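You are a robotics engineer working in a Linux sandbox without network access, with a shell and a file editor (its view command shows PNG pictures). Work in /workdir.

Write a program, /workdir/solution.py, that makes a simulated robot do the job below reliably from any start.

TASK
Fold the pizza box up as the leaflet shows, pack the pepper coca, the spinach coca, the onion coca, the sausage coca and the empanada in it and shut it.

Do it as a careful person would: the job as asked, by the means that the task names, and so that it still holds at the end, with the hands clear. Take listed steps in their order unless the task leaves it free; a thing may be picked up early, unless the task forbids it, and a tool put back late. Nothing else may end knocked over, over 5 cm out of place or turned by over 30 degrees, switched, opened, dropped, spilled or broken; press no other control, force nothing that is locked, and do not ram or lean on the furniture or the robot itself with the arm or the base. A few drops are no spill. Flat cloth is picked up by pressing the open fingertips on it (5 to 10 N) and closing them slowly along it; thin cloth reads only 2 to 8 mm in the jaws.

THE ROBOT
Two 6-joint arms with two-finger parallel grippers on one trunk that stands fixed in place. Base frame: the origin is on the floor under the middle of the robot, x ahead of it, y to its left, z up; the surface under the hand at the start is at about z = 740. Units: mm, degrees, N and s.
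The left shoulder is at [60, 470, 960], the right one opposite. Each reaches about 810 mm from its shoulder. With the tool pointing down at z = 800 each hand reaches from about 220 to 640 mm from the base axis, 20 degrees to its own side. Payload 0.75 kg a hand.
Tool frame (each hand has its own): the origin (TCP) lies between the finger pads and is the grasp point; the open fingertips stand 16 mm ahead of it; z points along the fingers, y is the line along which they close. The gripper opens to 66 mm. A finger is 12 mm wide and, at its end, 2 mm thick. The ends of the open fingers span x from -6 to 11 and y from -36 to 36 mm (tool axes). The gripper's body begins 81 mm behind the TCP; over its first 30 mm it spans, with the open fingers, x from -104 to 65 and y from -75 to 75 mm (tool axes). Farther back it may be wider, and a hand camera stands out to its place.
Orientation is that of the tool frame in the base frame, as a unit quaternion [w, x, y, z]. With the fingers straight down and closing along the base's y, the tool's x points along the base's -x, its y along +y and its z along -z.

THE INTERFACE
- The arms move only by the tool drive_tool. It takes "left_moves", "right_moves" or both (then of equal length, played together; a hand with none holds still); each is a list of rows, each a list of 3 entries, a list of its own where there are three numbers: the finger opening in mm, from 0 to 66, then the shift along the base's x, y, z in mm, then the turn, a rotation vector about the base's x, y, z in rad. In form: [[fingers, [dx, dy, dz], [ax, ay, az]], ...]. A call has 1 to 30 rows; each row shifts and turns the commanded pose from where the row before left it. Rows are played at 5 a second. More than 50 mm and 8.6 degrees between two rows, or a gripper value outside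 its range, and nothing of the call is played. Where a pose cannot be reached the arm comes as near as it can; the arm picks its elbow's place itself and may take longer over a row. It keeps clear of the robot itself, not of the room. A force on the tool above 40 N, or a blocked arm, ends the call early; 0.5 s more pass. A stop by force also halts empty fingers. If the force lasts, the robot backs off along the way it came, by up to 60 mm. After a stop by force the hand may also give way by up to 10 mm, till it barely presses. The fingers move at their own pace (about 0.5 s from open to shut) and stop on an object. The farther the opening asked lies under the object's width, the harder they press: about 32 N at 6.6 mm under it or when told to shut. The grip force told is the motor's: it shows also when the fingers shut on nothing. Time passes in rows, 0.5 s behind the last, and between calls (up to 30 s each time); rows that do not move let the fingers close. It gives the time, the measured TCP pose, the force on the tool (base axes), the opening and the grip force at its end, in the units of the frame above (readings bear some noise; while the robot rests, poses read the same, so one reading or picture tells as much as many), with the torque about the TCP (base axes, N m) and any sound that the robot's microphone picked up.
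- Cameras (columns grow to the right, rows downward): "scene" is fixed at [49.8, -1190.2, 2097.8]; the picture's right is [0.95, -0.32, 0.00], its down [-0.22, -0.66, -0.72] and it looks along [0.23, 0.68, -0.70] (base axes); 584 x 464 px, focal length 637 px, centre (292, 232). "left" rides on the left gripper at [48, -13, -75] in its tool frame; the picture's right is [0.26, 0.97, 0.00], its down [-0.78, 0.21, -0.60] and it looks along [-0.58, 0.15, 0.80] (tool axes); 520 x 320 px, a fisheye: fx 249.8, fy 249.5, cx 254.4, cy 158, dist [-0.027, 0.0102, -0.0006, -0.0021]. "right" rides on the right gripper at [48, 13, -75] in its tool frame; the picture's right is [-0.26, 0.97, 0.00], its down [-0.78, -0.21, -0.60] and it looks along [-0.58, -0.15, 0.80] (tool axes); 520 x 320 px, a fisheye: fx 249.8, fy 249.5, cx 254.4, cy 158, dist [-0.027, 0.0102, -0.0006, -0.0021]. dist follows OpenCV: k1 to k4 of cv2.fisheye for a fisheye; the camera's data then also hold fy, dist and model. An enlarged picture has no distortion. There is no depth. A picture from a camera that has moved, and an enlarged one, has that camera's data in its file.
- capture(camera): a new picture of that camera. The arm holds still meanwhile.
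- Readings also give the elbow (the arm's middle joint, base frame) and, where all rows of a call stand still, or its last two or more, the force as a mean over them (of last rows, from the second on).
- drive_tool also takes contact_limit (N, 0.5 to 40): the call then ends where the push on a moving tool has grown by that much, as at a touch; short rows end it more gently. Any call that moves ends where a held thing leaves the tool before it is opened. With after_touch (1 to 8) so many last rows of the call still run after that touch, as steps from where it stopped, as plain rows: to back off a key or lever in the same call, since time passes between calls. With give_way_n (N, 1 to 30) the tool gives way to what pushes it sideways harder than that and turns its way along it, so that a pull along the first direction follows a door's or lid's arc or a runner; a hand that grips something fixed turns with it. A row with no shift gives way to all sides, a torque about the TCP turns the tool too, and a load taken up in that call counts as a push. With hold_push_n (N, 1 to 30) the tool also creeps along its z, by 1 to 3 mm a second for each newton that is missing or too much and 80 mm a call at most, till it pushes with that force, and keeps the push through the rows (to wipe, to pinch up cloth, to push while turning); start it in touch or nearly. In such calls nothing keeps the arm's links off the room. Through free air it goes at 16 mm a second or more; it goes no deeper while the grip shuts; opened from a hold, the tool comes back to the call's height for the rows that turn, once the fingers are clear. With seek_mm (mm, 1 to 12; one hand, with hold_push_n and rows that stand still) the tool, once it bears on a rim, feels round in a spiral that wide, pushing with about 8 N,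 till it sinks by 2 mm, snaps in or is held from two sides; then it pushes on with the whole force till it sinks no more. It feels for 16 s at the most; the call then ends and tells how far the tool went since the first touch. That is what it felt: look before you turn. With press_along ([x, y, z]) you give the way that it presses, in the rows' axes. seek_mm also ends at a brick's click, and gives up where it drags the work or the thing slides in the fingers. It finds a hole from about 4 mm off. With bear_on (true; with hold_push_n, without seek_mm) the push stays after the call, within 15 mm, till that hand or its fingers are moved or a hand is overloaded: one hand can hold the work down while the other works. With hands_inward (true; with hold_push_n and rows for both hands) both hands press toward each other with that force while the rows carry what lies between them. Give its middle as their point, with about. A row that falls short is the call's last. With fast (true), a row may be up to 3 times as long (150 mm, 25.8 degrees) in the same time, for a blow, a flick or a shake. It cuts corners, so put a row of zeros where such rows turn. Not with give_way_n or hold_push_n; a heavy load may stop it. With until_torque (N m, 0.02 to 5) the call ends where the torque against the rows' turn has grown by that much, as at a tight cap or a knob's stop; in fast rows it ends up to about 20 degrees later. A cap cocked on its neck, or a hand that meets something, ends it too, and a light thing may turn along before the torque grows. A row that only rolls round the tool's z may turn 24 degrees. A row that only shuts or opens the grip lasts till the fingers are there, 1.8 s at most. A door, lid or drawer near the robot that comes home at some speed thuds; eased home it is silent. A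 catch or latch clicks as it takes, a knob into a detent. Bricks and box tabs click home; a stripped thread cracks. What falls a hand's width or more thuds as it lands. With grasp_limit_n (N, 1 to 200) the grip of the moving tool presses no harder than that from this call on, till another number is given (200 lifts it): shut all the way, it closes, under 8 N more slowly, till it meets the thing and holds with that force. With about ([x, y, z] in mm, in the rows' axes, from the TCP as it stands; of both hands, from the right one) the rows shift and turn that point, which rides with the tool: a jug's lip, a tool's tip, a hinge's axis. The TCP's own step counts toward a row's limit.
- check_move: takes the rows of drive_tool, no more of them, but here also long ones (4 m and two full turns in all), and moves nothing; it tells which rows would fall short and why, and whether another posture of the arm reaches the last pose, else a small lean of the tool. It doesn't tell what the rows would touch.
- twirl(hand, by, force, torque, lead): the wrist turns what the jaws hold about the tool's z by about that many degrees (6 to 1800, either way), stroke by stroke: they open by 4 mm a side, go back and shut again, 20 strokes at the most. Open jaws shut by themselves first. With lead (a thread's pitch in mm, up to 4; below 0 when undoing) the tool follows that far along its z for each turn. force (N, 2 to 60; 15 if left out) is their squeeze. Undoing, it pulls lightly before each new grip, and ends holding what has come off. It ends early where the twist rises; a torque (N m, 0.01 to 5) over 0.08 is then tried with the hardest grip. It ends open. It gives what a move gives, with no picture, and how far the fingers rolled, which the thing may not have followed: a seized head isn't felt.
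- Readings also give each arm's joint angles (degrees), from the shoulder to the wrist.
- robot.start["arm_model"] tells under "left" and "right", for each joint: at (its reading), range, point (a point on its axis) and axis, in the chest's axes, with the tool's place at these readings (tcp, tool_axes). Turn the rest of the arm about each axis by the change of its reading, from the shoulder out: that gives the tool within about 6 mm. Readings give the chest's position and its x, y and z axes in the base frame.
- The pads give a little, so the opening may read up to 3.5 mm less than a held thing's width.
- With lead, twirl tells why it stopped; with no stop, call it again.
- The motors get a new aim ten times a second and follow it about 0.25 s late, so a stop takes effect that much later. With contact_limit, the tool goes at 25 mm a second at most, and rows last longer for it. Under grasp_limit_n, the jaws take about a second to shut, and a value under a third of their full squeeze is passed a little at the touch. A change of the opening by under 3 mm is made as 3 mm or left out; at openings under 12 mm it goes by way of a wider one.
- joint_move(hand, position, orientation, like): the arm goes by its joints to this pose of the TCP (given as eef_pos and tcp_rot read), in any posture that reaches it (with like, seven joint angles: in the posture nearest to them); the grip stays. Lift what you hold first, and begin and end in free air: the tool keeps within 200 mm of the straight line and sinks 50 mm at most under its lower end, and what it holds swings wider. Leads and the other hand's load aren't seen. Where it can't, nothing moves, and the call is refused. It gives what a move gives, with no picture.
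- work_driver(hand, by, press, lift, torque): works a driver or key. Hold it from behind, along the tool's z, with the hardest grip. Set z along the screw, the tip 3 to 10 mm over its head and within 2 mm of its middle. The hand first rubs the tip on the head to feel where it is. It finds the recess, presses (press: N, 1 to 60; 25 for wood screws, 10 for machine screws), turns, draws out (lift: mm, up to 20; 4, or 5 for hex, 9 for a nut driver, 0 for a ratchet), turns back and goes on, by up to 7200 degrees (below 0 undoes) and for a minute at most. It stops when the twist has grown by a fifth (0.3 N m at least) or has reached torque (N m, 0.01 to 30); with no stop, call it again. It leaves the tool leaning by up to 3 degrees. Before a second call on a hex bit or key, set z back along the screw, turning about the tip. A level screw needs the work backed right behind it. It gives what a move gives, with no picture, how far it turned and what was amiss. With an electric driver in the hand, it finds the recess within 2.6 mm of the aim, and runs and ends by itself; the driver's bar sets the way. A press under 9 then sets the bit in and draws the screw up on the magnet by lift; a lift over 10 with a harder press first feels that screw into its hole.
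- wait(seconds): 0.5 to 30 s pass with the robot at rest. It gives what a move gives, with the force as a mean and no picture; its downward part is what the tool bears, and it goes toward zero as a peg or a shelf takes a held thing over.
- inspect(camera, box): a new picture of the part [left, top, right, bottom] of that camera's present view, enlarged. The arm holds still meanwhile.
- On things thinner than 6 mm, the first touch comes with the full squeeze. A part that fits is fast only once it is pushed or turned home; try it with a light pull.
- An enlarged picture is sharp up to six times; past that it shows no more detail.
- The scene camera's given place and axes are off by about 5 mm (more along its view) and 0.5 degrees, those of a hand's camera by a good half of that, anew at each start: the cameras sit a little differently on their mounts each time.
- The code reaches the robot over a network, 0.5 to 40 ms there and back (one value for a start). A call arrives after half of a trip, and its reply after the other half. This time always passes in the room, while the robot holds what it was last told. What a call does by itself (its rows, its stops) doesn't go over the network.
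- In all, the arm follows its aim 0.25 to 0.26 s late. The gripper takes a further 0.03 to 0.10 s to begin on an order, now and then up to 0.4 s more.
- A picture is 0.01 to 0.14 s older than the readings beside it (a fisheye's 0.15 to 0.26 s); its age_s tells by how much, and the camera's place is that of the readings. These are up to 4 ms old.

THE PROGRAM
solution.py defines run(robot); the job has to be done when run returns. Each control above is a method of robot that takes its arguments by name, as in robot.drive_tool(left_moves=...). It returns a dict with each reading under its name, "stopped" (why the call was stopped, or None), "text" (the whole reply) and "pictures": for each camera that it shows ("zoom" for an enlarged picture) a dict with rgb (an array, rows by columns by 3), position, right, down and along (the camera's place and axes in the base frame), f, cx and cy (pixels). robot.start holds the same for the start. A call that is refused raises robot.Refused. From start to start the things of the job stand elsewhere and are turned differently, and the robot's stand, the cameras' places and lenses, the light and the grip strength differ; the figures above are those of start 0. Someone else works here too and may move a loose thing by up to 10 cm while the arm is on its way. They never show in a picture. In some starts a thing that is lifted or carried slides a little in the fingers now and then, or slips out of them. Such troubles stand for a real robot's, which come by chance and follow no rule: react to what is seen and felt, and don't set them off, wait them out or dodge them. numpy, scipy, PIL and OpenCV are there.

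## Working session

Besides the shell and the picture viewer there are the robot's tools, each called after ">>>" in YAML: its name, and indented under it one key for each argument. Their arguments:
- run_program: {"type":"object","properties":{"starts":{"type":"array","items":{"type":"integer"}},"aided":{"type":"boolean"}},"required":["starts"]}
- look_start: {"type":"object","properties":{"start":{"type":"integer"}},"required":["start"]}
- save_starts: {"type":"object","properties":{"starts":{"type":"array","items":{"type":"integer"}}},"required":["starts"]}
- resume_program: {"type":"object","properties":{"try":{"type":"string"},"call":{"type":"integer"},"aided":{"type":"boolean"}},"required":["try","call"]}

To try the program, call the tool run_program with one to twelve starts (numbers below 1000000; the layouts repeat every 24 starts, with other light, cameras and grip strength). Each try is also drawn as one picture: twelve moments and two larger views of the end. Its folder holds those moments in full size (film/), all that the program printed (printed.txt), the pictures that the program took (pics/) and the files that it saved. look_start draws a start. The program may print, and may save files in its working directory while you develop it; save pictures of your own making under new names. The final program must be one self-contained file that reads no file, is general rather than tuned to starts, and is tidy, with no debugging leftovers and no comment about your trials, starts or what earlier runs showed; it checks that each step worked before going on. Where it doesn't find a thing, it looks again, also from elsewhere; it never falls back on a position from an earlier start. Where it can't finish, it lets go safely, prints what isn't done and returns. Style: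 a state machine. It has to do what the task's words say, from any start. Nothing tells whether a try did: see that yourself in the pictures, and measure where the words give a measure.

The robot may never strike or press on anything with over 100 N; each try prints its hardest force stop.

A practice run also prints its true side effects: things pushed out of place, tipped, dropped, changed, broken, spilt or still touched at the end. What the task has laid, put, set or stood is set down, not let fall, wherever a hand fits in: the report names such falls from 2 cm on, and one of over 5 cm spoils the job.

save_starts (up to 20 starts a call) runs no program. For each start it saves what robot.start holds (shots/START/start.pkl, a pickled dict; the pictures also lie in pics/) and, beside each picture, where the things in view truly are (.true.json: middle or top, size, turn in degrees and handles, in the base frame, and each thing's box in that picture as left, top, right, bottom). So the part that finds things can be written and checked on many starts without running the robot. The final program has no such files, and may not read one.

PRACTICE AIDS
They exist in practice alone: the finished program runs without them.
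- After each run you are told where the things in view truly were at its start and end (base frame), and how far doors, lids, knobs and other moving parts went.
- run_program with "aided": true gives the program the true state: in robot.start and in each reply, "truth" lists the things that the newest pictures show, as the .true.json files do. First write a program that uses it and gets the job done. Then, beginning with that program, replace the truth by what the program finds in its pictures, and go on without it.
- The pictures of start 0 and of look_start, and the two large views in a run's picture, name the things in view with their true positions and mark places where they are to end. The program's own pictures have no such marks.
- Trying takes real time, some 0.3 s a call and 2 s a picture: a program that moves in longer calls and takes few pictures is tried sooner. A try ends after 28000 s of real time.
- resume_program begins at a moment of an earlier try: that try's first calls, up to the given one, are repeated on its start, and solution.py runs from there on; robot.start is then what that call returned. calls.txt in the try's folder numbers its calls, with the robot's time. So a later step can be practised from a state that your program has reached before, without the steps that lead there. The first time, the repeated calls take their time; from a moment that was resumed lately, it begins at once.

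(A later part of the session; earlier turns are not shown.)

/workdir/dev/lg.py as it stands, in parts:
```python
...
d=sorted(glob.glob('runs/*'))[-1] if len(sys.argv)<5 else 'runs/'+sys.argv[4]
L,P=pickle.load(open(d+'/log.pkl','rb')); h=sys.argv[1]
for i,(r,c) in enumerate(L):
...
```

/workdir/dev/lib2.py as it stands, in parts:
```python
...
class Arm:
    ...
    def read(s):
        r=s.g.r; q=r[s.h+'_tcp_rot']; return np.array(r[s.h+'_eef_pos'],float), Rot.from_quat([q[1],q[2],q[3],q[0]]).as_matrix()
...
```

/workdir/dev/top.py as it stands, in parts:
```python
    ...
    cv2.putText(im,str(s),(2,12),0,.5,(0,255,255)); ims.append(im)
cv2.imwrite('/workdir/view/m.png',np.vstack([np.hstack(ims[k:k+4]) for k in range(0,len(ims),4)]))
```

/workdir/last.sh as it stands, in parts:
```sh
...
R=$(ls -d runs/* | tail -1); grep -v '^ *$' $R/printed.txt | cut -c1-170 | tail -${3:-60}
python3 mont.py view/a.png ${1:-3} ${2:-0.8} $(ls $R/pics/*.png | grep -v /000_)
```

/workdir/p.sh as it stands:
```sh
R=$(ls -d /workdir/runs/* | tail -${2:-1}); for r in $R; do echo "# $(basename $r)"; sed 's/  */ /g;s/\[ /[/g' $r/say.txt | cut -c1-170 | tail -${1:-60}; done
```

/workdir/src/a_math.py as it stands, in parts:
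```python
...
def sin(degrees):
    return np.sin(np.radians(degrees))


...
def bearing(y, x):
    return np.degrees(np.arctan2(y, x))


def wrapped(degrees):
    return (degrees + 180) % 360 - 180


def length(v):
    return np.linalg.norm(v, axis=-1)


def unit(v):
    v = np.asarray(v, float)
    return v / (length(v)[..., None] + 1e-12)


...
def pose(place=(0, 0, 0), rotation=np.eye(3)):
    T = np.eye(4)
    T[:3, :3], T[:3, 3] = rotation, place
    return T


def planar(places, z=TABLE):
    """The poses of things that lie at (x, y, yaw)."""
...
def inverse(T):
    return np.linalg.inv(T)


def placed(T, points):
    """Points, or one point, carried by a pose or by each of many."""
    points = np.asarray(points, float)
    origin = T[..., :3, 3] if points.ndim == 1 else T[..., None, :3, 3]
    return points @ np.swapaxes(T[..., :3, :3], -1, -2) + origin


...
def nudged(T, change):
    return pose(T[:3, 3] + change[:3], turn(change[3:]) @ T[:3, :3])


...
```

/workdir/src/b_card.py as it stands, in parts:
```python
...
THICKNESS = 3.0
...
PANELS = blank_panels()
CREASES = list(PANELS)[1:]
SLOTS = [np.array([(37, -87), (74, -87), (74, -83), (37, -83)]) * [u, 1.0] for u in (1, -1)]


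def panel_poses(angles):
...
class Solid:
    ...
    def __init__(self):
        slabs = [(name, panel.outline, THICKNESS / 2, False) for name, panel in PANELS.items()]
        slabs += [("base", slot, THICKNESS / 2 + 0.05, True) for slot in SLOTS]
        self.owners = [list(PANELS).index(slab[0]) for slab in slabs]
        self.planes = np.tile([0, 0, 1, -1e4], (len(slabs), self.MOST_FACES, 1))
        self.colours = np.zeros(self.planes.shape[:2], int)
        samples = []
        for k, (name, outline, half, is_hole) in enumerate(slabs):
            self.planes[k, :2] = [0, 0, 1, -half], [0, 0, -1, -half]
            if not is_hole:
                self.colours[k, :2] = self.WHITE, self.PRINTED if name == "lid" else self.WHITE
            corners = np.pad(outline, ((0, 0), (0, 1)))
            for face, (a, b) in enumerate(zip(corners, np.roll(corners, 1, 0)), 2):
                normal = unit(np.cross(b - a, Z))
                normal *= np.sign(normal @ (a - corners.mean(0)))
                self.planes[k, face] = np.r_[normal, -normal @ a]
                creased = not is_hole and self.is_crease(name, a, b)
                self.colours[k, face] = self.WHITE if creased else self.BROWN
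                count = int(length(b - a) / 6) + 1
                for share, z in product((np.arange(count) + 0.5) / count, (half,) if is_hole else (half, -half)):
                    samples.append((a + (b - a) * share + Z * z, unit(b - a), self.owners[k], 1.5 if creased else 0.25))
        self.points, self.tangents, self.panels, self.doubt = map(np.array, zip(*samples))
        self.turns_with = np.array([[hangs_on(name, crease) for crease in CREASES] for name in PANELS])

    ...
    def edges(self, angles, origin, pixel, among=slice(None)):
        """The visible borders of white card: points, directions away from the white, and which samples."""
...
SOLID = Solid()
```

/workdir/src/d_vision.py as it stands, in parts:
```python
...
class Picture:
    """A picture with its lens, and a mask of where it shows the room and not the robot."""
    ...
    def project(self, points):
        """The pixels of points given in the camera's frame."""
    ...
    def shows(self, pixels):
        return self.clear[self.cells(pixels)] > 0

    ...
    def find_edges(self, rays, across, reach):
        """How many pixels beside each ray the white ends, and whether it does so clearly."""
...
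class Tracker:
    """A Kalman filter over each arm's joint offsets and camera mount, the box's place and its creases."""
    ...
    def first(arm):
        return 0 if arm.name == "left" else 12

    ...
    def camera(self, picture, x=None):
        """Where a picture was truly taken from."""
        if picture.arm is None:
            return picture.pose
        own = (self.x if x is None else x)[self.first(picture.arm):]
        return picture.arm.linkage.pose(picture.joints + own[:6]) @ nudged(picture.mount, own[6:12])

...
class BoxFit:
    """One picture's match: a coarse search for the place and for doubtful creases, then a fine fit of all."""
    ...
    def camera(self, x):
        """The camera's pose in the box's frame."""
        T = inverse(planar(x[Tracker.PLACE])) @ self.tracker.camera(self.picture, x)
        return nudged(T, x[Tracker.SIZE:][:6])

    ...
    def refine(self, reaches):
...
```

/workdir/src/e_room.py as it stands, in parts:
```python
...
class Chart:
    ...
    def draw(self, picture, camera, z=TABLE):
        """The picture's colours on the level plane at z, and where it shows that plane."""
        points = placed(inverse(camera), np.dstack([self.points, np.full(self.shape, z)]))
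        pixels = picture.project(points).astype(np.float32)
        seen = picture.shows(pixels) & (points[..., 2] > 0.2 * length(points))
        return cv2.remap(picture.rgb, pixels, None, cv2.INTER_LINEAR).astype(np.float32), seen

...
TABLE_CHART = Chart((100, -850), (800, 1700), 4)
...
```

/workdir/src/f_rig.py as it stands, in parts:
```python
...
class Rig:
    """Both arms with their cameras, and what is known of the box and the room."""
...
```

>>> run_program:
  starts: [0,1,8,14,18,22]
  aided: true

```text
start 0: the program ran to its end; ended at 39 s after 20 calls; force stops 0; side effects: none; picture: runs/080_start0/film.png
truly, at the start (base frame, mm): pizza box middle [442.0, 134.0, 741.0], turned 179.0 degrees; pepper coca middle [365.0, 463.0, 760.0], turned -62.0 degrees; pizza box inside top [442.0, 132.0, 743.0], turned 179.0 degrees; spinach coca middle [437.0, 509.0, 760.0], turned -64.0 degrees; onion coca middle [509.0, 555.0, 760.0], turned -54.0 degrees; sausage coca middle [431.0, -427.0, 760.0], turned 23.0 degrees; empanada middle [398.0, -348.0, 760.0], turned 26.0 degrees; pizza box right lid wing middle [319.0, -96.0, 741.0], turned to 0.0 degrees (shut 90.0, open 0.0); pizza box right front ear middle [318.0, 255.0, 741.0], turned to -0.0 degrees (shut 90.0, open 0.0); pizza box right back ear middle [312.0, 21.0, 741.0], turned to 0.0 degrees (shut 90.0, open 0.0); pizza box wall top middle [445.0, 280.0, 741.0], turned to -0.0 degrees (shut 90.0, open 0.0); pizza box inner wall middle [446.0, 308.0, 741.0], turned to -0.0 degrees (shut 90.0, open 0.0); pizza box front wall middle [445.0, 251.0, 741.0], turned to -0.0 degrees (shut 90.0, open 0.0); pizza box lid middle [436.0, -95.0, 741.0], turned to 0.0 degrees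 (shut 90.0, open 0.0); pizza box back wall middle [439.0, 17.0, 741.0], turned to -0.0 degrees (shut 90.0, open 0.0); pizza box right side middle [314.0, 137.0, 741.0], turned to 0.0 degrees (shut 90.0, open 0.0)
truly, at the end (base frame, mm): pizza box middle [442.0, 134.0, 741.0], turned 179.0 degrees; pepper coca middle [365.0, 463.0, 760.0], turned -62.0 degrees; pizza box inside top [442.0, 132.0, 743.0], turned 179.0 degrees; spinach coca middle [437.0, 509.0, 760.0], turned -64.0 degrees; onion coca middle [509.0, 555.0, 760.0], turned -54.0 degrees; sausage coca middle [431.0, -427.0, 760.0], turned 23.0 degrees; empanada middle [398.0, -348.0, 760.0], turned 26.0 degrees; serving board middle [415.0, -388.0, 745.0], turned 22.0 degrees; pizza box right front ear middle [318.0, 255.0, 741.0], turned to -0.0 degrees (shut 90.0, open 0.0); pizza box inner wall middle [446.0, 308.0, 741.0], turned to -0.0 degrees (shut 90.0, open 0.0); pizza box wall top middle [445.0, 280.0, 741.0], turned to -0.0 degrees (shut 90.0, open 0.0); serving board middle [437.0, 509.0, 745.0], turned -57.0 degrees; pizza box front wall middle [445.0, 251.0, 741.0], turned to -0.0 degrees (shut 90.0, open 0.0); pizza box lid flap middle [433.0, -203.0, 741.0], turned to 0.0 degrees (shut 90.0, open 0.0); pizza box right side middle [314.0, 137.0, 741.0], turned to 0.0 degrees (shut 90.0, open 0.0); pizza box right lid wing middle [319.0, -96.0, 741.0], turned to 0.0 degrees (shut 90.0, open 0.0)
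truly, parts that move: pizza box right lid wing turns from 90 (shut) to 0 (open) degrees: 0 at the start, 0 to 0 on the way, 0 at the end; pizza box right front ear turns from 90 (shut) to 0 (open) degrees: -0 at the start, -0 to -0 on the way, -0 at the end; pizza box right back ear turns from 90 (shut) to 0 (open) degrees: 0 at the start, 0 to 0 on the way, 0 at the end; pizza box wall top turns from 90 (shut) to 0 (open) degrees: -0 at the start, -0 to -0 on the way, -0 at the end; pizza box inner wall turns from 90 (shut) to 0 (open) degrees: -0 at the start, -0 to -0 on the way, -0 at the end; pizza box front wall turns from 90 (shut) to 0 (open) degrees: -0 at the start, -0 to -0 on the way, -0 at the end; pizza box lid turns from 90 (shut) to 0 (open) degrees: 0 at the start, 0 to 0 on the way, 0 at the end; pizza box back wall turns from 90 (shut) to 0 (open) degrees: -0 at the start, -0 to -0 on the way, -0 at the end

start 1: the program ran to its end; ended at 38 s after 20 calls; force stops 0; side effects: none; picture: runs/080_start1/film.png
truly, at the start (base frame, mm): pizza box middle [440.0, 31.0, 741.0], turned 163.0 degrees; pepper coca middle [278.0, 343.0, 760.0], turned -92.0 degrees; pizza box inside top [440.0, 29.0, 743.0], turned 163.0 degrees; spinach coca middle [363.0, 348.0, 760.0], turned -93.0 degrees; onion coca middle [448.0, 353.0, 760.0], turned -83.0 degrees; sausage coca middle [459.0, -380.0, 760.0], turned 130.0 degrees; empanada middle [394.0, -434.0, 760.0], turned 133.0 degrees; pizza box inner wall middle [492.0, 198.0, 741.0], turned to -0.0 degrees (shut 90.0, open 0.0); pizza box right front ear middle [354.0, 181.0, 741.0], turned to -0.0 degrees (shut 90.0, open 0.0); pizza box wall top middle [484.0, 171.0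, 741.0], turned to -0.0 degrees (shut 90.0, open 0.0); pizza box front wall middle [475.0, 143.0, 741.0], turned to -0.0 degrees (shut 90.0, open 0.0); serving board middle [363.0, 348.0, 745.0], turned -87.0 degrees; pizza box back wall middle [405.0, -81.0, 741.0], turned to -0.0 degrees (shut 90.0, open 0.0); pizza box lid middle [372.0, -188.0, 741.0], turned to 0.0 degrees (shut 90.0, open 0.0); pizza box right back ear middle [284.0, -43.0, 741.0], turned to 0.0 degrees (shut 90.0, open 0.0); pizza box right lid wing middle [259.0, -156.0, 741.0], turned to 0.0 degrees (shut 90.0, open 0.0)
truly, at the end (base frame, mm): pizza box middle [440.0, 31.0, 741.0], turned 163.0 degrees; pepper coca middle [278.0, 343.0, 760.0], turned -92.0 degrees; pizza box inside top [440.0, 29.0, 743.0], turned 163.0 degrees; spinach coca middle [363.0, 348.0, 760.0], turned -93.0 degrees; onion coca middle [448.0, 353.0, 760.0], turned -83.0 degrees; sausage coca middle [459.0, -380.0, 760.0], turned 130.0 degrees; empanada middle [394.0, -434.0, 760.0], turned 133.0 degrees; serving board middle [363.0, 348.0, 745.0], turned -87.0 degrees; pizza box lid flap middle [340.0, -290.0, 741.0], turned to 0.0 degrees (shut 90.0, open 0.0); serving board middle [427.0, -407.0, 745.0], turned 130.0 degrees; pizza box lid middle [372.0, -188.0, 741.0], turned to 0.0 degrees (shut 90.0, open 0.0); pizza box right front ear middle [354.0, 181.0, 741.0], turned to -0.0 degrees (shut 90.0, open 0.0); pizza box left lid wing middle [482.0, -226.0, 741.0], turned to 0.0 degrees (shut 90.0, open 0.0); pizza box right lid wing middle [259.0, -156.0, 741.0], turned to 0.0 degrees (shut 90.0, open 0.0); pizza box inner wall middle [492.0, 198.0, 741.0], turned to -0.0 degrees (shut 90.0, open 0.0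); pizza box wall top middle [484.0, 171.0, 741.0], turned to -0.0 degrees (shut 90.0, open 0.0)
truly, parts that move: pizza box inner wall turns from 90 (shut) to 0 (open) degrees: -0 at the start, -0 to -0 on the way, -0 at the end; pizza box right front ear turns from 90 (shut) to 0 (open) degrees: -0 at the start, -0 to -0 on the way, -0 at the end; pizza box wall top turns from 90 (shut) to 0 (open) degrees: -0 at the start, -0 to -0 on the way, -0 at the end; pizza box front wall turns from 90 (shut) to 0 (open) degrees: -0 at the start, -0 to -0 on the way, -0 at the end; pizza box back wall turns from 90 (shut) to 0 (open) degrees: -0 at the start, -0 to -0 on the way, -0 at the end; pizza box lid turns from 90 (shut) to 0 (open) degrees: 0 at the start, 0 to 0 on the way, 0 at the end; pizza box right back ear turns from 90 (shut) to 0 (open) degrees: 0 at the start, 0 to 0 on the way, 0 at the end; pizza box right lid wing turns from 90 (shut) to 0 (open) degrees: 0 at the start, 0 to 0 on the way, 0 at the end

start 8: the program ran to its end; ended at 40 s after 20 calls; force stops 0; side effects: none; picture: runs/080_start8/film.png
truly, at the start (base frame, mm): pizza box middle [334.0, -25.0, 741.0], turned 140.0 degrees; pepper coca middle [450.0, 453.0, 760.0], turned 177.0 degrees; pizza box inside top [333.0, -26.0, 743.0], turned 140.0 degrees; spinach coca middle [453.0, 368.0, 760.0], turned 176.0 degrees; onion coca middle [456.0, 283.0, 760.0], turned -174.0 degrees; sausage coca middle [292.0, -506.0, 760.0], turned -113.0 degrees; empanada middle [371.0, -539.0, 760.0], turned -110.0 degrees; pizza box right front ear middle [312.0, 147.0, 741.0], turned to -0.0 degrees (shut 90.0, open 0.0); pizza box left back ear middle [357.0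, -196.0, 741.0], turned to 0.0 degrees (shut 90.0, open 0.0); pizza box back wall middle [259.0, -114.0, 741.0], turned to -0.0 degrees (shut 90.0, open 0.0); pizza box inner wall middle [446.0, 109.0, 741.0], turned to -0.0 degrees (shut 90.0, open 0.0); pizza box wall top middle [428.0, 88.0, 741.0], turned to -0.0 degrees (shut 90.0, open 0.0); pizza box left side middle [432.0, -106.0, 741.0], turned to 0.0 degrees (shut 90.0, open 0.0); pizza box front wall middle [409.0, 65.0, 741.0], turned to -0.0 degrees (shut 90.0, open 0.0); pizza box left lid wing middle [275.0, -278.0, 741.0], turned to 0.0 degrees (shut 90.0, open 0.0); pizza box lid middle [187.0, -200.0, 741.0], turned to -0.0 degrees (shut 90.0, open 0.0)
truly, at the end (base frame, mm): pizza box middle [334.0, -25.0, 741.0], turned 140.0 degrees; pepper coca middle [450.0, 453.0, 760.0], turned 177.0 degrees; pizza box inside top [333.0, -26.0, 743.0], turned 140.0 degrees; spinach coca middle [453.0, 368.0, 760.0], turned 176.0 degrees; onion coca middle [456.0, 283.0, 760.0], turned -174.0 degrees; sausage coca middle [292.0, -506.0, 760.0], turned -113.0 degrees; empanada middle [371.0, -539.0, 760.0], turned -110.0 degrees; pizza box left lid wing middle [275.0, -278.0, 741.0], turned to 0.0 degrees (shut 90.0, open 0.0); serving board middle [332.0, -523.0, 745.0], turned -113.0 degrees; serving board middle [453.0, 368.0, 745.0], turned -178.0 degrees; pizza box left back ear middle [357.0, -196.0, 741.0], turned to 0.0 degrees (shut 90.0, open 0.0); pizza box lid flap middle [118.0, -283.0, 741.0], turned to 0.0 degrees (shut 90.0, open 0.0); pizza box lid middle [187.0, -200.0, 741.0], turned to -0.0 degrees (shut 90.0, open 0.0); pizza box right front ear middle [312.0, 147.0, 741.0], turned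 to -0.0 degrees (shut 90.0, open 0.0); pizza box back wall middle [259.0, -114.0, 741.0], turned to -0.0 degrees (shut 90.0, open 0.0); pizza box left side middle [432.0, -106.0, 741.0], turned to 0.0 degrees (shut 90.0, open 0.0)
truly, parts that move: pizza box right front ear turns from 90 (shut) to 0 (open) degrees: -0 at the start, -0 to -0 on the way, -0 at the end; pizza box left back ear turns from 90 (shut) to 0 (open) degrees: 0 at the start, 0 to 0 on the way, 0 at the end; pizza box back wall turns from 90 (shut) to 0 (open) degrees: -0 at the start, -0 to -0 on the way, -0 at the end; pizza box inner wall turns from 90 (shut) to 0 (open) degrees: -0 at the start, -0 to -0 on the way, -0 at the end; pizza box wall top turns from 90 (shut) to 0 (open) degrees: -0 at the start, -0 to -0 on the way, -0 at the end; pizza box left side turns from 90 (shut) to 0 (open) degrees: 0 at the start, 0 to 0 on the way, 0 at the end; pizza box front wall turns from 90 (shut) to 0 (open) degrees: -0 at the start, -0 to -0 on the way, -0 at the end; pizza box left lid wing turns from 90 (shut) to 0 (open) degrees: 0 at the start, 0 to 0 on the way, 0 at the end

start 14: the program ran to its end; ended at 38 s after 20 calls; force stops 0; side effects: none; picture: runs/080_start14/film.png
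truly, at the start (base frame, mm): pizza box middle [464.0, -64.0, 741.0], turned 12.0 degrees; pepper coca middle [549.0, 326.0, 760.0], turned -46.0 degrees; pizza box inside top [464.0, -62.0, 743.0], turned 12.0 degrees; spinach coca middle [605.0, 390.0, 760.0], turned -47.0 degrees; onion coca middle [660.0, 454.0, 760.0], turned -37.0 degrees; sausage coca middle [555.0, -469.0, 760.0], turned -70.0 degrees; empanada middle [635.0, -441.0, 760.0], turned -67.0 degrees; pizza box left front ear middle [365.0, -205.0, 741.0], turned to -0.0 degrees (shut 90.0, open 0.0); pizza box left side middle [340.0, -90.0, 741.0], turned to 0.0 degrees (shut 90.0, open 0.0); pizza box front wall middle [489.0, -178.0, 741.0], turned to -0.0 degrees (shut 90.0, open 0.0); pizza box wall top middle [495.0, -206.0, 741.0], turned to -0.0 degrees (shut 90.0, open 0.0); pizza box inner wall middle [501.0, -234.0, 741.0], turned to -0.0 degrees (shut 90.0, open 0.0); pizza box left lid wing middle [300.0, 139.0, 741.0], turned to 0.0 degrees (shut 90.0, open 0.0); pizza box left back ear middle [315.0, 24.0, 741.0], turned to 0.0 degrees (shut 90.0, open 0.0); pizza box lid middle [415.0, 161.0, 741.0], turned to 0.0 degrees (shut 90.0, open 0.0); pizza box right front ear middle [613.0, -151.0, 741.0], turned to -0.0 degrees (shut 90.0, open 0.0)
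truly, at the end (base frame, mm): pizza box middle [464.0, -64.0, 741.0], turned 12.0 degrees; pepper coca middle [549.0, 326.0, 760.0], turned -46.0 degrees; pizza box inside top [464.0, -62.0, 743.0], turned 12.0 degrees; spinach coca middle [605.0, 390.0, 760.0], turned -47.0 degrees; onion coca middle [660.0, 454.0, 760.0], turned -37.0 degrees; sausage coca middle [555.0, -469.0, 760.0], turned -70.0 degrees; empanada middle [635.0, -441.0, 760.0], turned -67.0 degrees; pizza box lid flap middle [392.0, 266.0, 741.0], turned to 0.0 degrees (shut 90.0, open 0.0); pizza box left front ear middle [365.0, -205.0, 741.0], turned to -0.0 degrees (shut 90.0, open 0.0); pizza box left lid wing middle [300.0, 139.0, 741.0], turned to 0.0 degrees (shut 90.0, open 0.0); pizza box inner wall middle [501.0, -234.0, 741.0], turned to -0.0 degrees (shut 90.0, open 0.0); pizza box lid middle [415.0, 161.0, 741.0], turned to 0.0 degrees (shut 90.0, open 0.0); pizza box wall top middle [495.0, -206.0, 741.0], turned to -0.0 degrees (shut 90.0, open 0.0); pizza box front wall middle [489.0, -178.0, 741.0], turned to -0.0 degrees (shut 90.0, open 0.0); pizza box left side middle [340.0, -90.0, 741.0], turned to 0.0 degrees (shut 90.0, open 0.0); pizza box right lid wing middle [529.0, 189.0, 741.0], turned to 0.0 degrees (shut 90.0, open 0.0)
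truly, parts that move: pizza box left front ear turns from 90 (shut) to 0 (open) degrees: -0 at the start, -0 to -0 on the way, -0 at the end; pizza box left side turns from 90 (shut) to 0 (open) degrees: 0 at the start, 0 to 0 on the way, 0 at the end; pizza box front wall turns from 90 (shut) to 0 (open) degrees: -0 at the start, -0 to -0 on the way, -0 at the end; pizza box wall top turns from 90 (shut) to 0 (open) degrees: -0 at the start, -0 to -0 on the way, -0 at the end; pizza box inner wall turns from 90 (shut) to 0 (open) degrees: -0 at the start, -0 to -0 on the way, -0 at the end; pizza box left lid wing turns from 90 (shut) to 0 (open) degrees: 0 at the start, 0 to 0 on the way, 0 at the end; pizza box left back ear turns from 90 (shut) to 0 (open) degrees: 0 at the start, 0 to 0 on the way, 0 at the end; pizza box lid turns from 90 (shut) to 0 (open) degrees: 0 at the start, 0 to 0 on the way, 0 at the end

start 18: the program ran to its end; ended at 39 s after 20 calls; force stops 0; side effects: none; picture: runs/080_start18/film.png
truly, at the start (base frame, mm): pizza box middle [440.0, 131.0, 741.0], turned 161.0 degrees; pepper coca middle [416.0, 599.0, 760.0], turned 163.0 degrees; pizza box inside top [439.0, 129.0, 743.0], turned 161.0 degrees; spinach coca middle [398.0, 516.0, 760.0], turned 162.0 degrees; onion coca middle [380.0, 433.0, 760.0], turned 172.0 degrees; sausage coca middle [382.0, -407.0, 760.0], turned -47.0 degrees; empanada middle [444.0, -349.0, 760.0], turned -44.0 degrees; pizza box right back ear middle [281.0, 62.0, 741.0], turned to 0.0 degrees (shut 90.0, open 0.0); pizza box right lid wing middle [253.0, -51.0, 741.0], turned to 0.0 degrees (shut 90.0, open 0.0); pizza box back wall middle [401.0, 20.0, 741.0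], turned to -0.0 degrees (shut 90.0, open 0.0); pizza box lid middle [365.0, -86.0, 741.0], turned to 0.0 degrees (shut 90.0, open 0.0); pizza box right front ear middle [358.0, 283.0, 741.0], turned to -0.0 degrees (shut 90.0, open 0.0); pizza box right side middle [319.0, 172.0, 741.0], turned to 0.0 degrees (shut 90.0, open 0.0); pizza box inner wall middle [496.0, 296.0, 741.0], turned to -0.0 degrees (shut 90.0, open 0.0); pizza box wall top middle [487.0, 269.0, 741.0], turned to -0.0 degrees (shut 90.0, open 0.0); serving board middle [398.0, 516.0, 745.0], turned 168.0 degrees
truly, at the end (base frame, mm): pizza box middle [440.0, 131.0, 741.0], turned 161.0 degrees; pepper coca middle [416.0, 599.0, 760.0], turned 163.0 degrees; pizza box inside top [439.0, 129.0, 743.0], turned 161.0 degrees; spinach coca middle [398.0, 516.0, 760.0], turned 162.0 degrees; onion coca middle [380.0, 433.0, 760.0], turned 172.0 degrees; sausage coca middle [382.0, -407.0, 760.0], turned -47.0 degrees; empanada middle [444.0, -349.0, 760.0], turned -44.0 degrees; pizza box right front ear middle [358.0, 283.0, 741.0], turned to -0.0 degrees (shut 90.0, open 0.0); serving board middle [413.0, -378.0, 745.0], turned -47.0 degrees; serving board middle [398.0, 516.0, 745.0], turned 168.0 degrees; pizza box lid flap middle [330.0, -188.0, 741.0], turned to 0.0 degrees (shut 90.0, open 0.0); pizza box right side middle [319.0, 172.0, 741.0], turned to 0.0 degrees (shut 90.0, open 0.0); pizza box inner wall middle [496.0, 296.0, 741.0], turned to -0.0 degrees (shut 90.0, open 0.0); pizza box wall top middle [487.0, 269.0, 741.0], turned to -0.0 degrees (shut 90.0, open 0.0); pizza box front wall middle [478.0, 242.0, 741.0], turned to -0.0 degrees (shut 90.0, open 0.0); pizza box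 lid middle [365.0, -86.0, 741.0], turned to 0.0 degrees (shut 90.0, open 0.0)
truly, parts that move: pizza box right back ear turns from 90 (shut) to 0 (open) degrees: 0 at the start, 0 to 0 on the way, 0 at the end; pizza box right lid wing turns from 90 (shut) to 0 (open) degrees: 0 at the start, 0 to 0 on the way, 0 at the end; pizza box back wall turns from 90 (shut) to 0 (open) degrees: -0 at the start, -0 to -0 on the way, -0 at the end; pizza box lid turns from 90 (shut) to 0 (open) degrees: 0 at the start, 0 to 0 on the way, 0 at the end; pizza box right front ear turns from 90 (shut) to 0 (open) degrees: -0 at the start, -0 to -0 on the way, -0 at the end; pizza box right side turns from 90 (shut) to 0 (open) degrees: 0 at the start, 0 to 0 on the way, 0 at the end; pizza box inner wall turns from 90 (shut) to 0 (open) degrees: -0 at the start, -0 to -0 on the way, -0 at the end; pizza box wall top turns from 90 (shut) to 0 (open) degrees: -0 at the start, -0 to -0 on the way, -0 at the end

start 22: the program ran to its end; ended at 39 s after 20 calls; force stops 0; side effects: none; picture: runs/080_start22/film.png
truly, at the start (base frame, mm): pizza box middle [345.0, -8.0, 741.0], turned 156.0 degrees; pepper coca middle [596.0, 241.0, 760.0], turned 56.0 degrees; pizza box inside top [344.0, -10.0, 743.0], turned 156.0 degrees; spinach coca middle [522.0, 283.0, 760.0], turned 55.0 degrees; onion coca middle [448.0, 324.0, 760.0], turned 65.0 degrees; sausage coca middle [531.0, -549.0, 760.0], turned -31.0 degrees; empanada middle [575.0, -476.0, 760.0], turned -28.0 degrees; pizza box right front ear middle [278.0, 151.0, 741.0], turned to -0.0 degrees (shut 90.0, open 0.0); pizza box front wall middle [394.0, 98.0, 741.0], turned to -0.0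 degrees (shut 90.0, open 0.0); pizza box wall top middle [406.0, 125.0, 741.0], turned to -0.0 degrees (shut 90.0, open 0.0); pizza box inner wall middle [417.0, 151.0, 741.0], turned to -0.0 degrees (shut 90.0, open 0.0); pizza box right side middle [229.0, 44.0, 741.0], turned to 0.0 degrees (shut 90.0, open 0.0); pizza box back wall middle [297.0, -115.0, 741.0], turned to -0.0 degrees (shut 90.0, open 0.0); pizza box left back ear middle [413.0, -167.0, 741.0], turned to 0.0 degrees (shut 90.0, open 0.0); pizza box left front ear middle [509.0, 46.0, 741.0], turned to -0.0 degrees (shut 90.0, open 0.0); pizza box lid middle [250.0, -217.0, 741.0], turned to -0.0 degrees (shut 90.0, open 0.0)
truly, at the end (base frame, mm): pizza box middle [345.0, -8.0, 741.0], turned 156.0 degrees; pepper coca middle [596.0, 241.0, 760.0], turned 56.0 degrees; pizza box inside top [344.0, -10.0, 743.0], turned 156.0 degrees; spinach coca middle [522.0, 283.0, 760.0], turned 55.0 degrees; onion coca middle [448.0, 324.0, 760.0], turned 65.0 degrees; sausage coca middle [531.0, -549.0, 760.0], turned -31.0 degrees; empanada middle [575.0, -476.0, 760.0], turned -28.0 degrees; pizza box lid flap middle [206.0, -315.0, 741.0], turned to 0.0 degrees (shut 90.0, open 0.0); pizza box left lid wing middle [356.0, -269.0, 741.0], turned to 0.0 degrees (shut 90.0, open 0.0); pizza box lid middle [250.0, -217.0, 741.0], turned to -0.0 degrees (shut 90.0, open 0.0); pizza box right front ear middle [278.0, 151.0, 741.0], turned to -0.0 degrees (shut 90.0, open 0.0); serving board middle [522.0, 283.0, 745.0], turned 61.0 degrees; pizza box left back ear middle [413.0, -167.0, 741.0], turned to 0.0 degrees (shut 90.0, open 0.0); pizza box inner wall middle [417.0, 151.0, 741.0], turned to -0.0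 degrees (shut 90.0, open 0.0); pizza box right lid wing middle [143.0, -172.0, 741.0], turned to 0.0 degrees (shut 90.0, open 0.0); pizza box back wall middle [297.0, -115.0, 741.0], turned to -0.0 degrees (shut 90.0, open 0.0)
truly, parts that move: pizza box right front ear turns from 90 (shut) to 0 (open) degrees: -0 at the start, -0 to -0 on the way, -0 at the end; pizza box front wall turns from 90 (shut) to 0 (open) degrees: -0 at the start, -0 to -0 on the way, -0 at the end; pizza box wall top turns from 90 (shut) to 0 (open) degrees: -0 at the start, -0 to -0 on the way, -0 at the end; pizza box inner wall turns from 90 (shut) to 0 (open) degrees: -0 at the start, -0 to -0 on the way, -0 at the end; pizza box right side turns from 90 (shut) to 0 (open) degrees: 0 at the start, 0 to 0 on the way, 0 at the end; pizza box back wall turns from 90 (shut) to 0 (open) degrees: -0 at the start, -0 to -0 on the way, -0 at the end; pizza box left back ear turns from 90 (shut) to 0 (open) degrees: 0 at the start, 0 to 0 on the way, 0 at the end; pizza box left front ear turns from 90 (shut) to 0 (open) degrees: -0 at the start, -0 to -0 on the way, -0 at the end
```

```bash
cd /workdir; sh p.sh 5 6; ls runs/080_start0/pics | head -30 | tr '\n' ' '; cat > dev/ld.py <<'E'
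import pickle,glob,json,sys,time
exec(''.join(open(f).read() for f in sorted(glob.glob('/workdir/src/*.py'))))
np.set_printoptions(precision=1,suppress=True,linewidth=200)
def rdir(r): return sorted(glob.glob(f'/workdir/runs/{r}*'))[-1] if not r.startswith('/') else r
def load(r): return pickle.load(open(rdir(r)+'/log.pkl','rb'))
def fake_rig(reply):
    class R: start=reply
    return Rig(R)
def short(n): return ''.join(w[0] for w in n.split()).upper().replace('LW','W') if n!='lid' else 'L'
def picfiles(r): return sorted(glob.glob(rdir(r)+'/pics/*.png'))
def picdata(f):
    d=json.load(open(f[:-4]+'.json')); d=d.get('camera',d) if isinstance(d.get('camera'),dict) else d; d['rgb']=cv2.imread(f)[...,::-1].copy(); return d
E
cat runs/080_start0/pics/00[1-3]*.json | head -c 900; head -8 runs/080_start0/calls.txt | cut -c1-150
cat > /tmp/t.py <<'E'
exec(open('/workdir/dev/ld.py').read())
for r in sorted(glob.glob('/workdir/runs/080*')):
    L,K=load(r); b=K[-1]['truth'][0]
    print(r[-8:],''.join('+' if k['ok'] else '-' for k in K),wrapped(K[-1]['x'][24:27]-b[:3]),K[-1]['sd'][24:27],K[-1]['x'][:6],K[-1]['sd'][:6],round(np.mean([k['t'] for k in K]),2))
E
python3 /tmp/t.py
```

```text
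# 080_start0
20 survey>None 441 131 178 err[-1 -3 -1]
20 end real 61s cpu 5s sim 38s
# 080_start1
20 survey>None 438 24 162 err[-2 -7 -1]
20 end real 56s cpu 5s sim 38s
# 080_start14
20 survey>None 467 -63 13 
20 end real 57s cpu 5s sim 38s
# 080_start18
20 survey>None 439 131 161 
20 end real 64s cpu 5s sim 39s
# 080_start22
20 survey>None 342 -10 157 err[-3 -2 1]
20 end real 60s cpu 5s sim 39s
# 080_start8
20 survey>None 326 -27 140 err[-8 -2 0]
20 end real 64s cpu 5s sim 40s
000_left.json 000_left.png 000_right.json 000_right.png 000_scene.json 000_scene.png 002_left.json 002_left.png 003_right.json 003_right.png 005_left.json 005_left.png 006_right.json 006_right.png 009_left.json 009_left.png 011_left.json 011_left.png 014_left.json 014_left.png 018_right.json 018_right.png 020_right.json 020_right.png 023_right.json 023_right.png {"position": [283.7, 155.0, 1112.7], "right": [-0.2544, 0.9671, 0.007], "down": [0.7785, 0.2004, 0.5947], "along": [0.5738, 0.1568, -0.8039], "f": 249.8, "cx": 254.4, "cy": 158.0, "fy": 249.5, "dist": [-0.027, 0.0102, -0.0006, -0.0021], "model": "fisheye", "age_s": 0.224}{"position": [283.0, -156.7, 1114.3], "right": [0.2562, 0.9666, 0.0035], "down": [0.7769, -0.2081, 0.5942], "along": [0.5751, -0.1495, -0.8043], "f": 249.8, "cx": 254.4, "cy": 158.0, "fy": 249.5, "dist": [-0.027, 0.0102, -0.0006, -0.0021], "model": "fisheye", "age_s": 0.169}1 1.9 s drive_tool
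2 1.9 s capture
3 2.0 s capture
4 4.2 s drive_tool
5 4.2 s capture
6 4.3 s capture
7 9.3 s drive_tool
8 9.3 s capture
0_start0 ++++++++++ [-1.1 -3.4 -1. ] [1.4 1.5 0.2] [-0.5 -0.1 -0.  -0.4 -0.9 -0.9] [0.2 0.2 0.3 0.1 0.2 0.2] 0.32
0_start1 ++++++++++ [-1.7 -6.8 -1.5] [1.4 1.6 0.2] [-1.1 -0.1  0.3  0.  -2.4 -3.2] [0.2 0.3 0.4 0.1 0.2 0.2] 0.32
_start14 ++++++++++ [2.5 1.3 0.5] [1.4 1.7 0.2] [-1.5 -0.1  0.2  2.8 -1.3  0.3] [0.2 0.3 0.4 0.1 0.2 0.3] 0.32
_start18 ++++++++++ [-1.2 -0.1 -0.1] [1.4 1.4 0.2] [-0.6 -0.   0.   1.4 -0.   0.1] [0.2 0.2 0.3 0.1 0.2 0.2] 0.31
_start22 ++++++++++ [-3.2 -1.9  0.7] [1.7 1.7 0.2] [ 1.  -0.3  0.2 -3.4  1.5 -0.1] [0.2 0.3 0.4 0.1 0.2 0.3] 0.32
0_start8 ++++++++++ [-8.3 -2.2 -0.1] [1.7 1.7 0.2] [-0.8  0.   0.2  0.6  1.3 -0.3] [0.2 0.3 0.4 0.1 0.3 0.3] 0.32
```

```bash
cd /workdir; cat >> dev/ld.py <<'E'
def pictures(r):
    "all looks of a run as (record, Picture); also the pictures that were not fitted, by file"
    L,K=load(r); rig=fake_rig(pickle.load(open('/workdir/shots/0/start.pkl','rb'))); out=[]
    F=[(f,np.array(json.load(open(f[:-4]+'.json'))['position'])) for f in picfiles(r)]
    for k in K:
        arm=rig.arms[k['arm']=='right']; pos=(arm.linkage.pose(k['joints'])@k['mount'])[:3,3]
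        c=[f for f,p in F if length(p-pos)<.06 and k['arm'] in f[-10:]]
        if not c: continue
        f=min(c,key=lambda f:abs(int(f.split('/')[-1].split('_')[0])-k['n']*1.2)); p=Picture(picdata(f),arm); p.joints,p.mount=k['joints'],k['mount']; p.clear=np.unpackbits(k['clear']).reshape(p.clear.shape); p.file=f; out.append((k,p))
    return out
def overlay(p,tr,scale=1):
    im=p.rgb[...,::-1].copy(); im[p.clear==0]//=2; cam=inverse(planar(tr.place))@tr.camera(p); im=cv2.resize(im,None,fx=scale,fy=scale,interpolation=cv2.INTER_CUBIC)
    pts,ac,ix=SOLID.edges(tr.angles,cam[:3,3],p.pixel); px=p.project(placed(inverse(cam),pts)); e,f=p.find_edges(unit(pts-cam[:3,3])@cam[:3,:3],ac@cam[:3,:3],2)
    for q,ok,s in zip(px,f&(abs(e)<1.1),p.shows(px)):
        if s: cv2.circle(im,tuple(np.rint(((q+.5)*scale-.5)*16).astype(int)),12,(0,255,0) if ok else (0,0,255),-1,cv2.LINE_AA,4)
    return im
def tracker_at(x,P=None):
    t=Tracker(); t.x=x.copy()
    if P is not None: t.P=P.copy()
    return t
def mont(ims,cols,f='/workdir/view/m.png'):
    ims=list(ims); ims+=[ims[0]*0]*(-len(ims)%cols); cv2.imwrite(f,np.vstack([np.hstack(ims[i:i+cols]) for i in range(0,len(ims),cols)]))
E
cat > /tmp/t.py <<'E'
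exec(open('/workdir/dev/ld.py').read())
Tracker.PICTURE_DOUBT=np.r_[[5]*3,[1]*3,[.1]*14]
for r in ('080_start1','080_start8'):
    PP=pictures('/workdir/runs/'+r); x=PP[-1][0]['x']; print(r,x[:24])
    for k,p in PP:
        t=tracker_at(x,np.eye(41)*1e-6); f=BoxFit(t,p); f.refine((4,3,2,2)); c0=inverse(planar(t.place))@t.camera(p); tip=lambda c:placed(c@inverse(nudged(p.mount,x[t.first(p.arm)+6:][:6])),Z*16)
        print(k['n'],k['arm'][0],f.matched,f.expected,f.x[41:47],'tip',tip(f.camera(f.x))-tip(c0),np.sqrt(np.diag(inverse(f.information)))[41:44])
mont([overlay(p,tracker_at(x)) for k,p in PP[:9]],3)
E
python3 /tmp/t.py
```

```text
080_start1 [-1.1 -0.1  0.3  0.  -2.4 -3.2  0.6  1.3 -3.2  0.2  0.  -0.1 -2.3 -1.1  1.5  3.8  2.  -1.6 -0.1 -0.8  0.8 -0.2 -0.1  0.1]
2 l 208 245 [-0.7  0.1  0.8  0.  -0.1  0.1] tip [-0.4  0.1  0.7] [2.2 1.8 2.2]
3 r 288 299 [-1.   0.2 -0.2 -0.1 -0.1 -0. ] tip [-0.8  0.  -0.3] [1.9 1.3 0.9]
0 l 118 131 [-4.2 -1.6  1.4  0.2 -0.6  0.2] tip [-3.2 -1.4  0.8] [2.8 2.  1.9]
0 r 297 304 [-0.9  1.1 -0.4 -0.1 -0.1 -0.1] tip [-0.6  1.  -0.5] [1.6 1.2 0.7]
8 l 166 200 [-0.1 -1.1 -0.1  0.1  0.  -0.2] tip [-0.1 -0.7 -0.1] [0.6 0.8 0.9]
10 l 89 109 [ 0.5 -2.3  0.1  0.6 -0.1 -0.6] tip [ 0.3 -0.8 -0.3] [1.9 1.3 1.2]
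12 l 208 238 [ 1.1  0.2 -0.6 -0.   0.2  0.1] tip [ 0.7  0.  -0.5] [0.8 0.4 0.5]
15 r 238 242 [-0.6  0.1  0.3 -0.  -0.1  0. ] tip [-0.4  0.1  0.3] [1.1 0.5 0.4]
17 r 119 122 [-0.2 -0.3  0.1 -0.  -0.1  0.1] tip [ 0.  -0.5  0. ] [1.4 0.9 0.8]
19 r 208 211 [-0.3  0.9 -0.6 -0.2  0.   0.1] tip [-0.2  0.7 -0.4] [0.9 0.4 0.4]
080_start8 [-0.8  0.   0.2  0.6  1.3 -0.3 -2.4 -3.6  0.2 -0.   0.1  0.1 -0.6 -1.   0.9  2.9  1.7  0.8  0.7  0.7 -2.4  0.1  0.1 -0.1]
2 l 143 149 [-1.2  2.9  2.3 -0.4 -0.2  0.2] tip [-0.6  2.1  2.5] [2.9 3.1 2.1]
3 r 176 211 [ 2.2  1.1 -0.4 -0.2  0.3 -0.1] tip [ 1.7  1.  -0.1] [2.8 2.  0.9]
0 l 91 99 [-0.1  1.3 -2.   0.1  0.   0.3] tip [ 0.2  1.3 -2. ] [2.6 3.3 2.2]
0 r 192 214 [ 1.1  0.2 -0.8 -0.1  0.1 -0.1] tip [ 0.8  0.2 -0.7] [2.6 1.6 0.7]
8 l 161 191 [-0.1 -1.7 -0.7  0.3  0.1 -0.3] tip [-0.3 -1.  -0.6] [0.7 1.1 1.2]
10 l 76 99 [-0.1  0.6 -0.3  0.1  0.1 -0.1] tip [-0.2  0.8 -0.3] [1.8 0.8 1.2]
12 l 185 209 [ 0.5 -0.7  0.4 -0.1  0.   0. ] tip [ 0.4 -0.9  0.4] [1.2 0.5 0.7]
15 r 190 200 [-1.8  1.  -0.3 -0.2 -0.3  0.4] tip [-1.   0.6 -0.1] [0.9 0.7 0.5]
17 r 114 124 [-1.2  0.3 -0.4  0.  -0.4  0.1] tip [-0.5  0.2 -0.7] [1.  1.4 0.6]
19 r 146 164 [-1.5 -0.8  0.7  0.1 -0.2  0.1] tip [-1.1 -0.6  0.8] [1.5 1.  1.1]
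```

View /workdir/view/m.png

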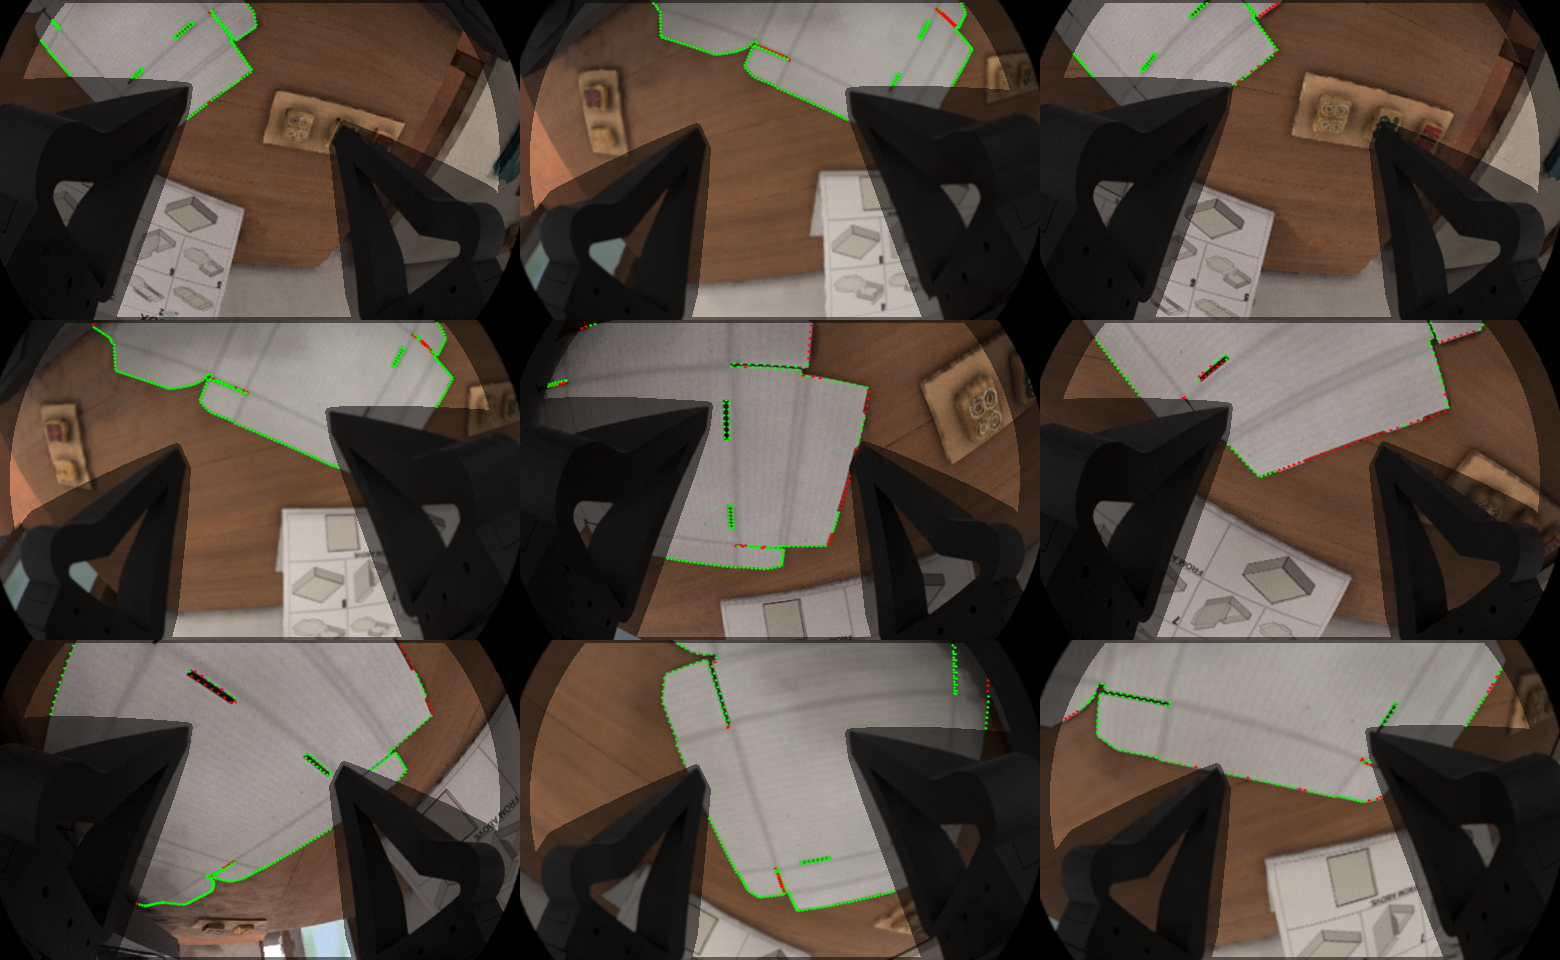

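```bash
cd /workdir; python3 - <<'E'
s=open('src/b_card.py').read()
s=s.replace('''SLOTS = [np.array([(37, -87), (74, -87), (74, -83), (37, -83)]) * [u, 1.0] for u in (1, -1)]
''','''SLOTS = [np.array([(37, -87), (74, -87), (74, -83), (37, -83)]) * [u, 1.0] for u in (1, -1)]
TABS = [np.array([(38.5, -202.4), (71.5, -202.4), (71.5, -199), (38.5, -199)]) * [u, 1.0] for u in (1, -1)]
''')
s=s.replace('''        slabs += [("base", slot''','''        slabs += [("inner wall", tab, THICKNESS / 2, False) for tab in TABS]
        slabs += [("base", slot''')
open('src/b_card.py','w').write(s)
E
cat > /tmp/t.py <<'E'
exec(open('/workdir/dev/ld.py').read())
Tracker.PICTURE_DOUBT=np.r_[[1]*3,[.2]*3,[.05]*14]
from collections import defaultdict
D=defaultdict(list); names=list(PANELS)
for r in sorted(glob.glob('/workdir/runs/080*')):
    PP=pictures(r); x=PP[-1][0]['x']; x[27:]=0
    for k,p in PP[4:]:
        t=tracker_at(x,np.eye(41)*1e-6); f=BoxFit(t,p); f.refine((4,3,2,2)); cam=f.camera(f.x)
        pts,ac,ix=SOLID.edges({},cam[:3,3],p.pixel); e,ok=p.find_edges(unit(pts-cam[:3,3])@cam[:3,:3],ac@cam[:3,:3],4); ok&=p.shows(p.project(placed(inverse(cam),pts)))
        d=length(pts-cam[:3,3])
        for P,a,i,ee,dd,o in zip(pts,ac,ix,e,d,ok):
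            n=unit(np.cross(SOLID.tangents[i],Z)); c=n@a
            if o and abs(c)>.6 and dd<280:
                n=n*np.sign(c); s=np.sign(P[0]) or 1; nm=names[SOLID.panels[i]].replace('right ','').replace('left ','')
                D[(nm,int(round(bearing(n[1],n[0]*s))),int(round(abs(P[0]) if abs(n[0])>.9 else P[1],-1)) if nm=='base' else 0)].append((ee*dd*p.pixel/abs(c),abs(P[0]),P[1]))
for k,v in sorted(D.items()):
    v=np.array(v)
    if len(v)>5:
        j=2 if abs(sin(k[1]))<.7 else 1; m=np.median(v[:,j]); print(k,len(v),'%.1f'%np.median(v[:,0]),'%.1f %.1f'%(np.median(v[v[:,j]<=m,0]),np.median(v[v[:,j]>=m,0])),end=' | ')
ims=[]
for r in sorted(glob.glob('/workdir/runs/080*')):
    PP=pictures(r); x=PP[-1][0]['x']; t=tracker_at(x); S=[];W=[]
    F=picfiles(r); rig=fake_rig(pickle.load(open('/workdir/shots/0/start.pkl','rb')))
    for k,p in PP[:4]: rgb,seen=TABLE_CHART.draw(p,t.camera(p),750); S.append(rgb*seen[...,None]); W.append(seen)
    ims.append(np.uint8(np.sum(S,0)/np.maximum(np.sum(W,0),1)[...,None])[::-1,::-1,::-1])
mont(ims,3)
E
python3 /tmp/t.py
```

```text
('back ear', -180, 0) 55 -0.2 -0.2 -0.1 | ('back ear', 0, 0) 103 -0.5 -0.4 -0.7 | ('back ear', 27, 0) 41 -0.4 -0.4 -0.4 | ('back ear', 90, 0) 100 0.3 0.3 0.3 | ('back ear', 180, 0) 95 0.1 0.1 0.1 | ('back wall', 0, 0) 145 -0.7 -0.7 -0.6 | ('back wall', 90, 0) 10 0.1 0.1 0.1 | ('base', -180, 70) 16 -0.1 -0.1 -0.1 | ('base', -90, -80) 218 -0.0 -0.0 -0.0 | ('base', 0, 40) 35 0.8 0.8 0.8 | ('base', 0, 100) 14 -0.4 -0.4 -0.5 | ('base', 90, -90) 219 -0.1 -0.2 -0.1 | ('base', 180, 70) 13 0.0 0.0 0.0 | ('front ear', -180, 0) 99 -0.8 -0.9 -0.6 | ('front ear', -90, 0) 109 1.6 1.7 1.5 | ('front ear', -27, 0) 18 0.2 0.2 0.2 | ('front ear', 0, 0) 22 -0.3 -0.3 -0.3 | ('front ear', 180, 0) 83 0.1 0.1 0.0 | ('front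 wall', -90, 0) 21 1.2 1.2 1.2 | ('front wall', 0, 0) 196 0.1 0.0 0.1 | ('inner wall', -180, 0) 11 -0.3 -0.3 -0.3 | ('inner wall', -90, 0) 299 -0.6 -0.6 -0.6 | ('inner wall', -3, 0) 196 0.4 0.3 0.4 | ('inner wall', 0, 0) 22 0.5 0.5 0.5 | ('inner wall', 180, 0) 9 -1.0 -1.0 -1.0 | ('lid', 0, 0) 20 0.3 0.2 0.3 | ('lid', 90, 0) 9 0.1 0.1 0.1 | ('lid flap', 16, 0) 64 0.1 -0.0 0.2 | ('lid flap', 90, 0) 124 0.0 0.0 0.0 | ('lid wing', -75, 0) 32 0.4 0.3 0.4 | ('lid wing', -49, 0) 28 0.3 0.1 0.5 | ('lid wing', -39, 0) 34 0.6 0.6 0.6 | ('lid wing', -32, 0) 32 0.7 0.7 0.7 | ('lid wing', -27, 0) 30 0.2 0.2 0.3 | ('lid wing', 0, 0) 186 0.2 0.3 0.2 | ('lid wing', 70, 0) 43 0.2 0.5 -0.1 | ('side', -90, 0) 10 0.7 0.7 0.7 | ('side', 0, 0) 279 -0.1 -0.1 -0.1 | ('side', 90, 0) 14 1.1 1.1 1.1 | ('wall top', 0, 0) 42 0.4 0.4 0.4 | 
```

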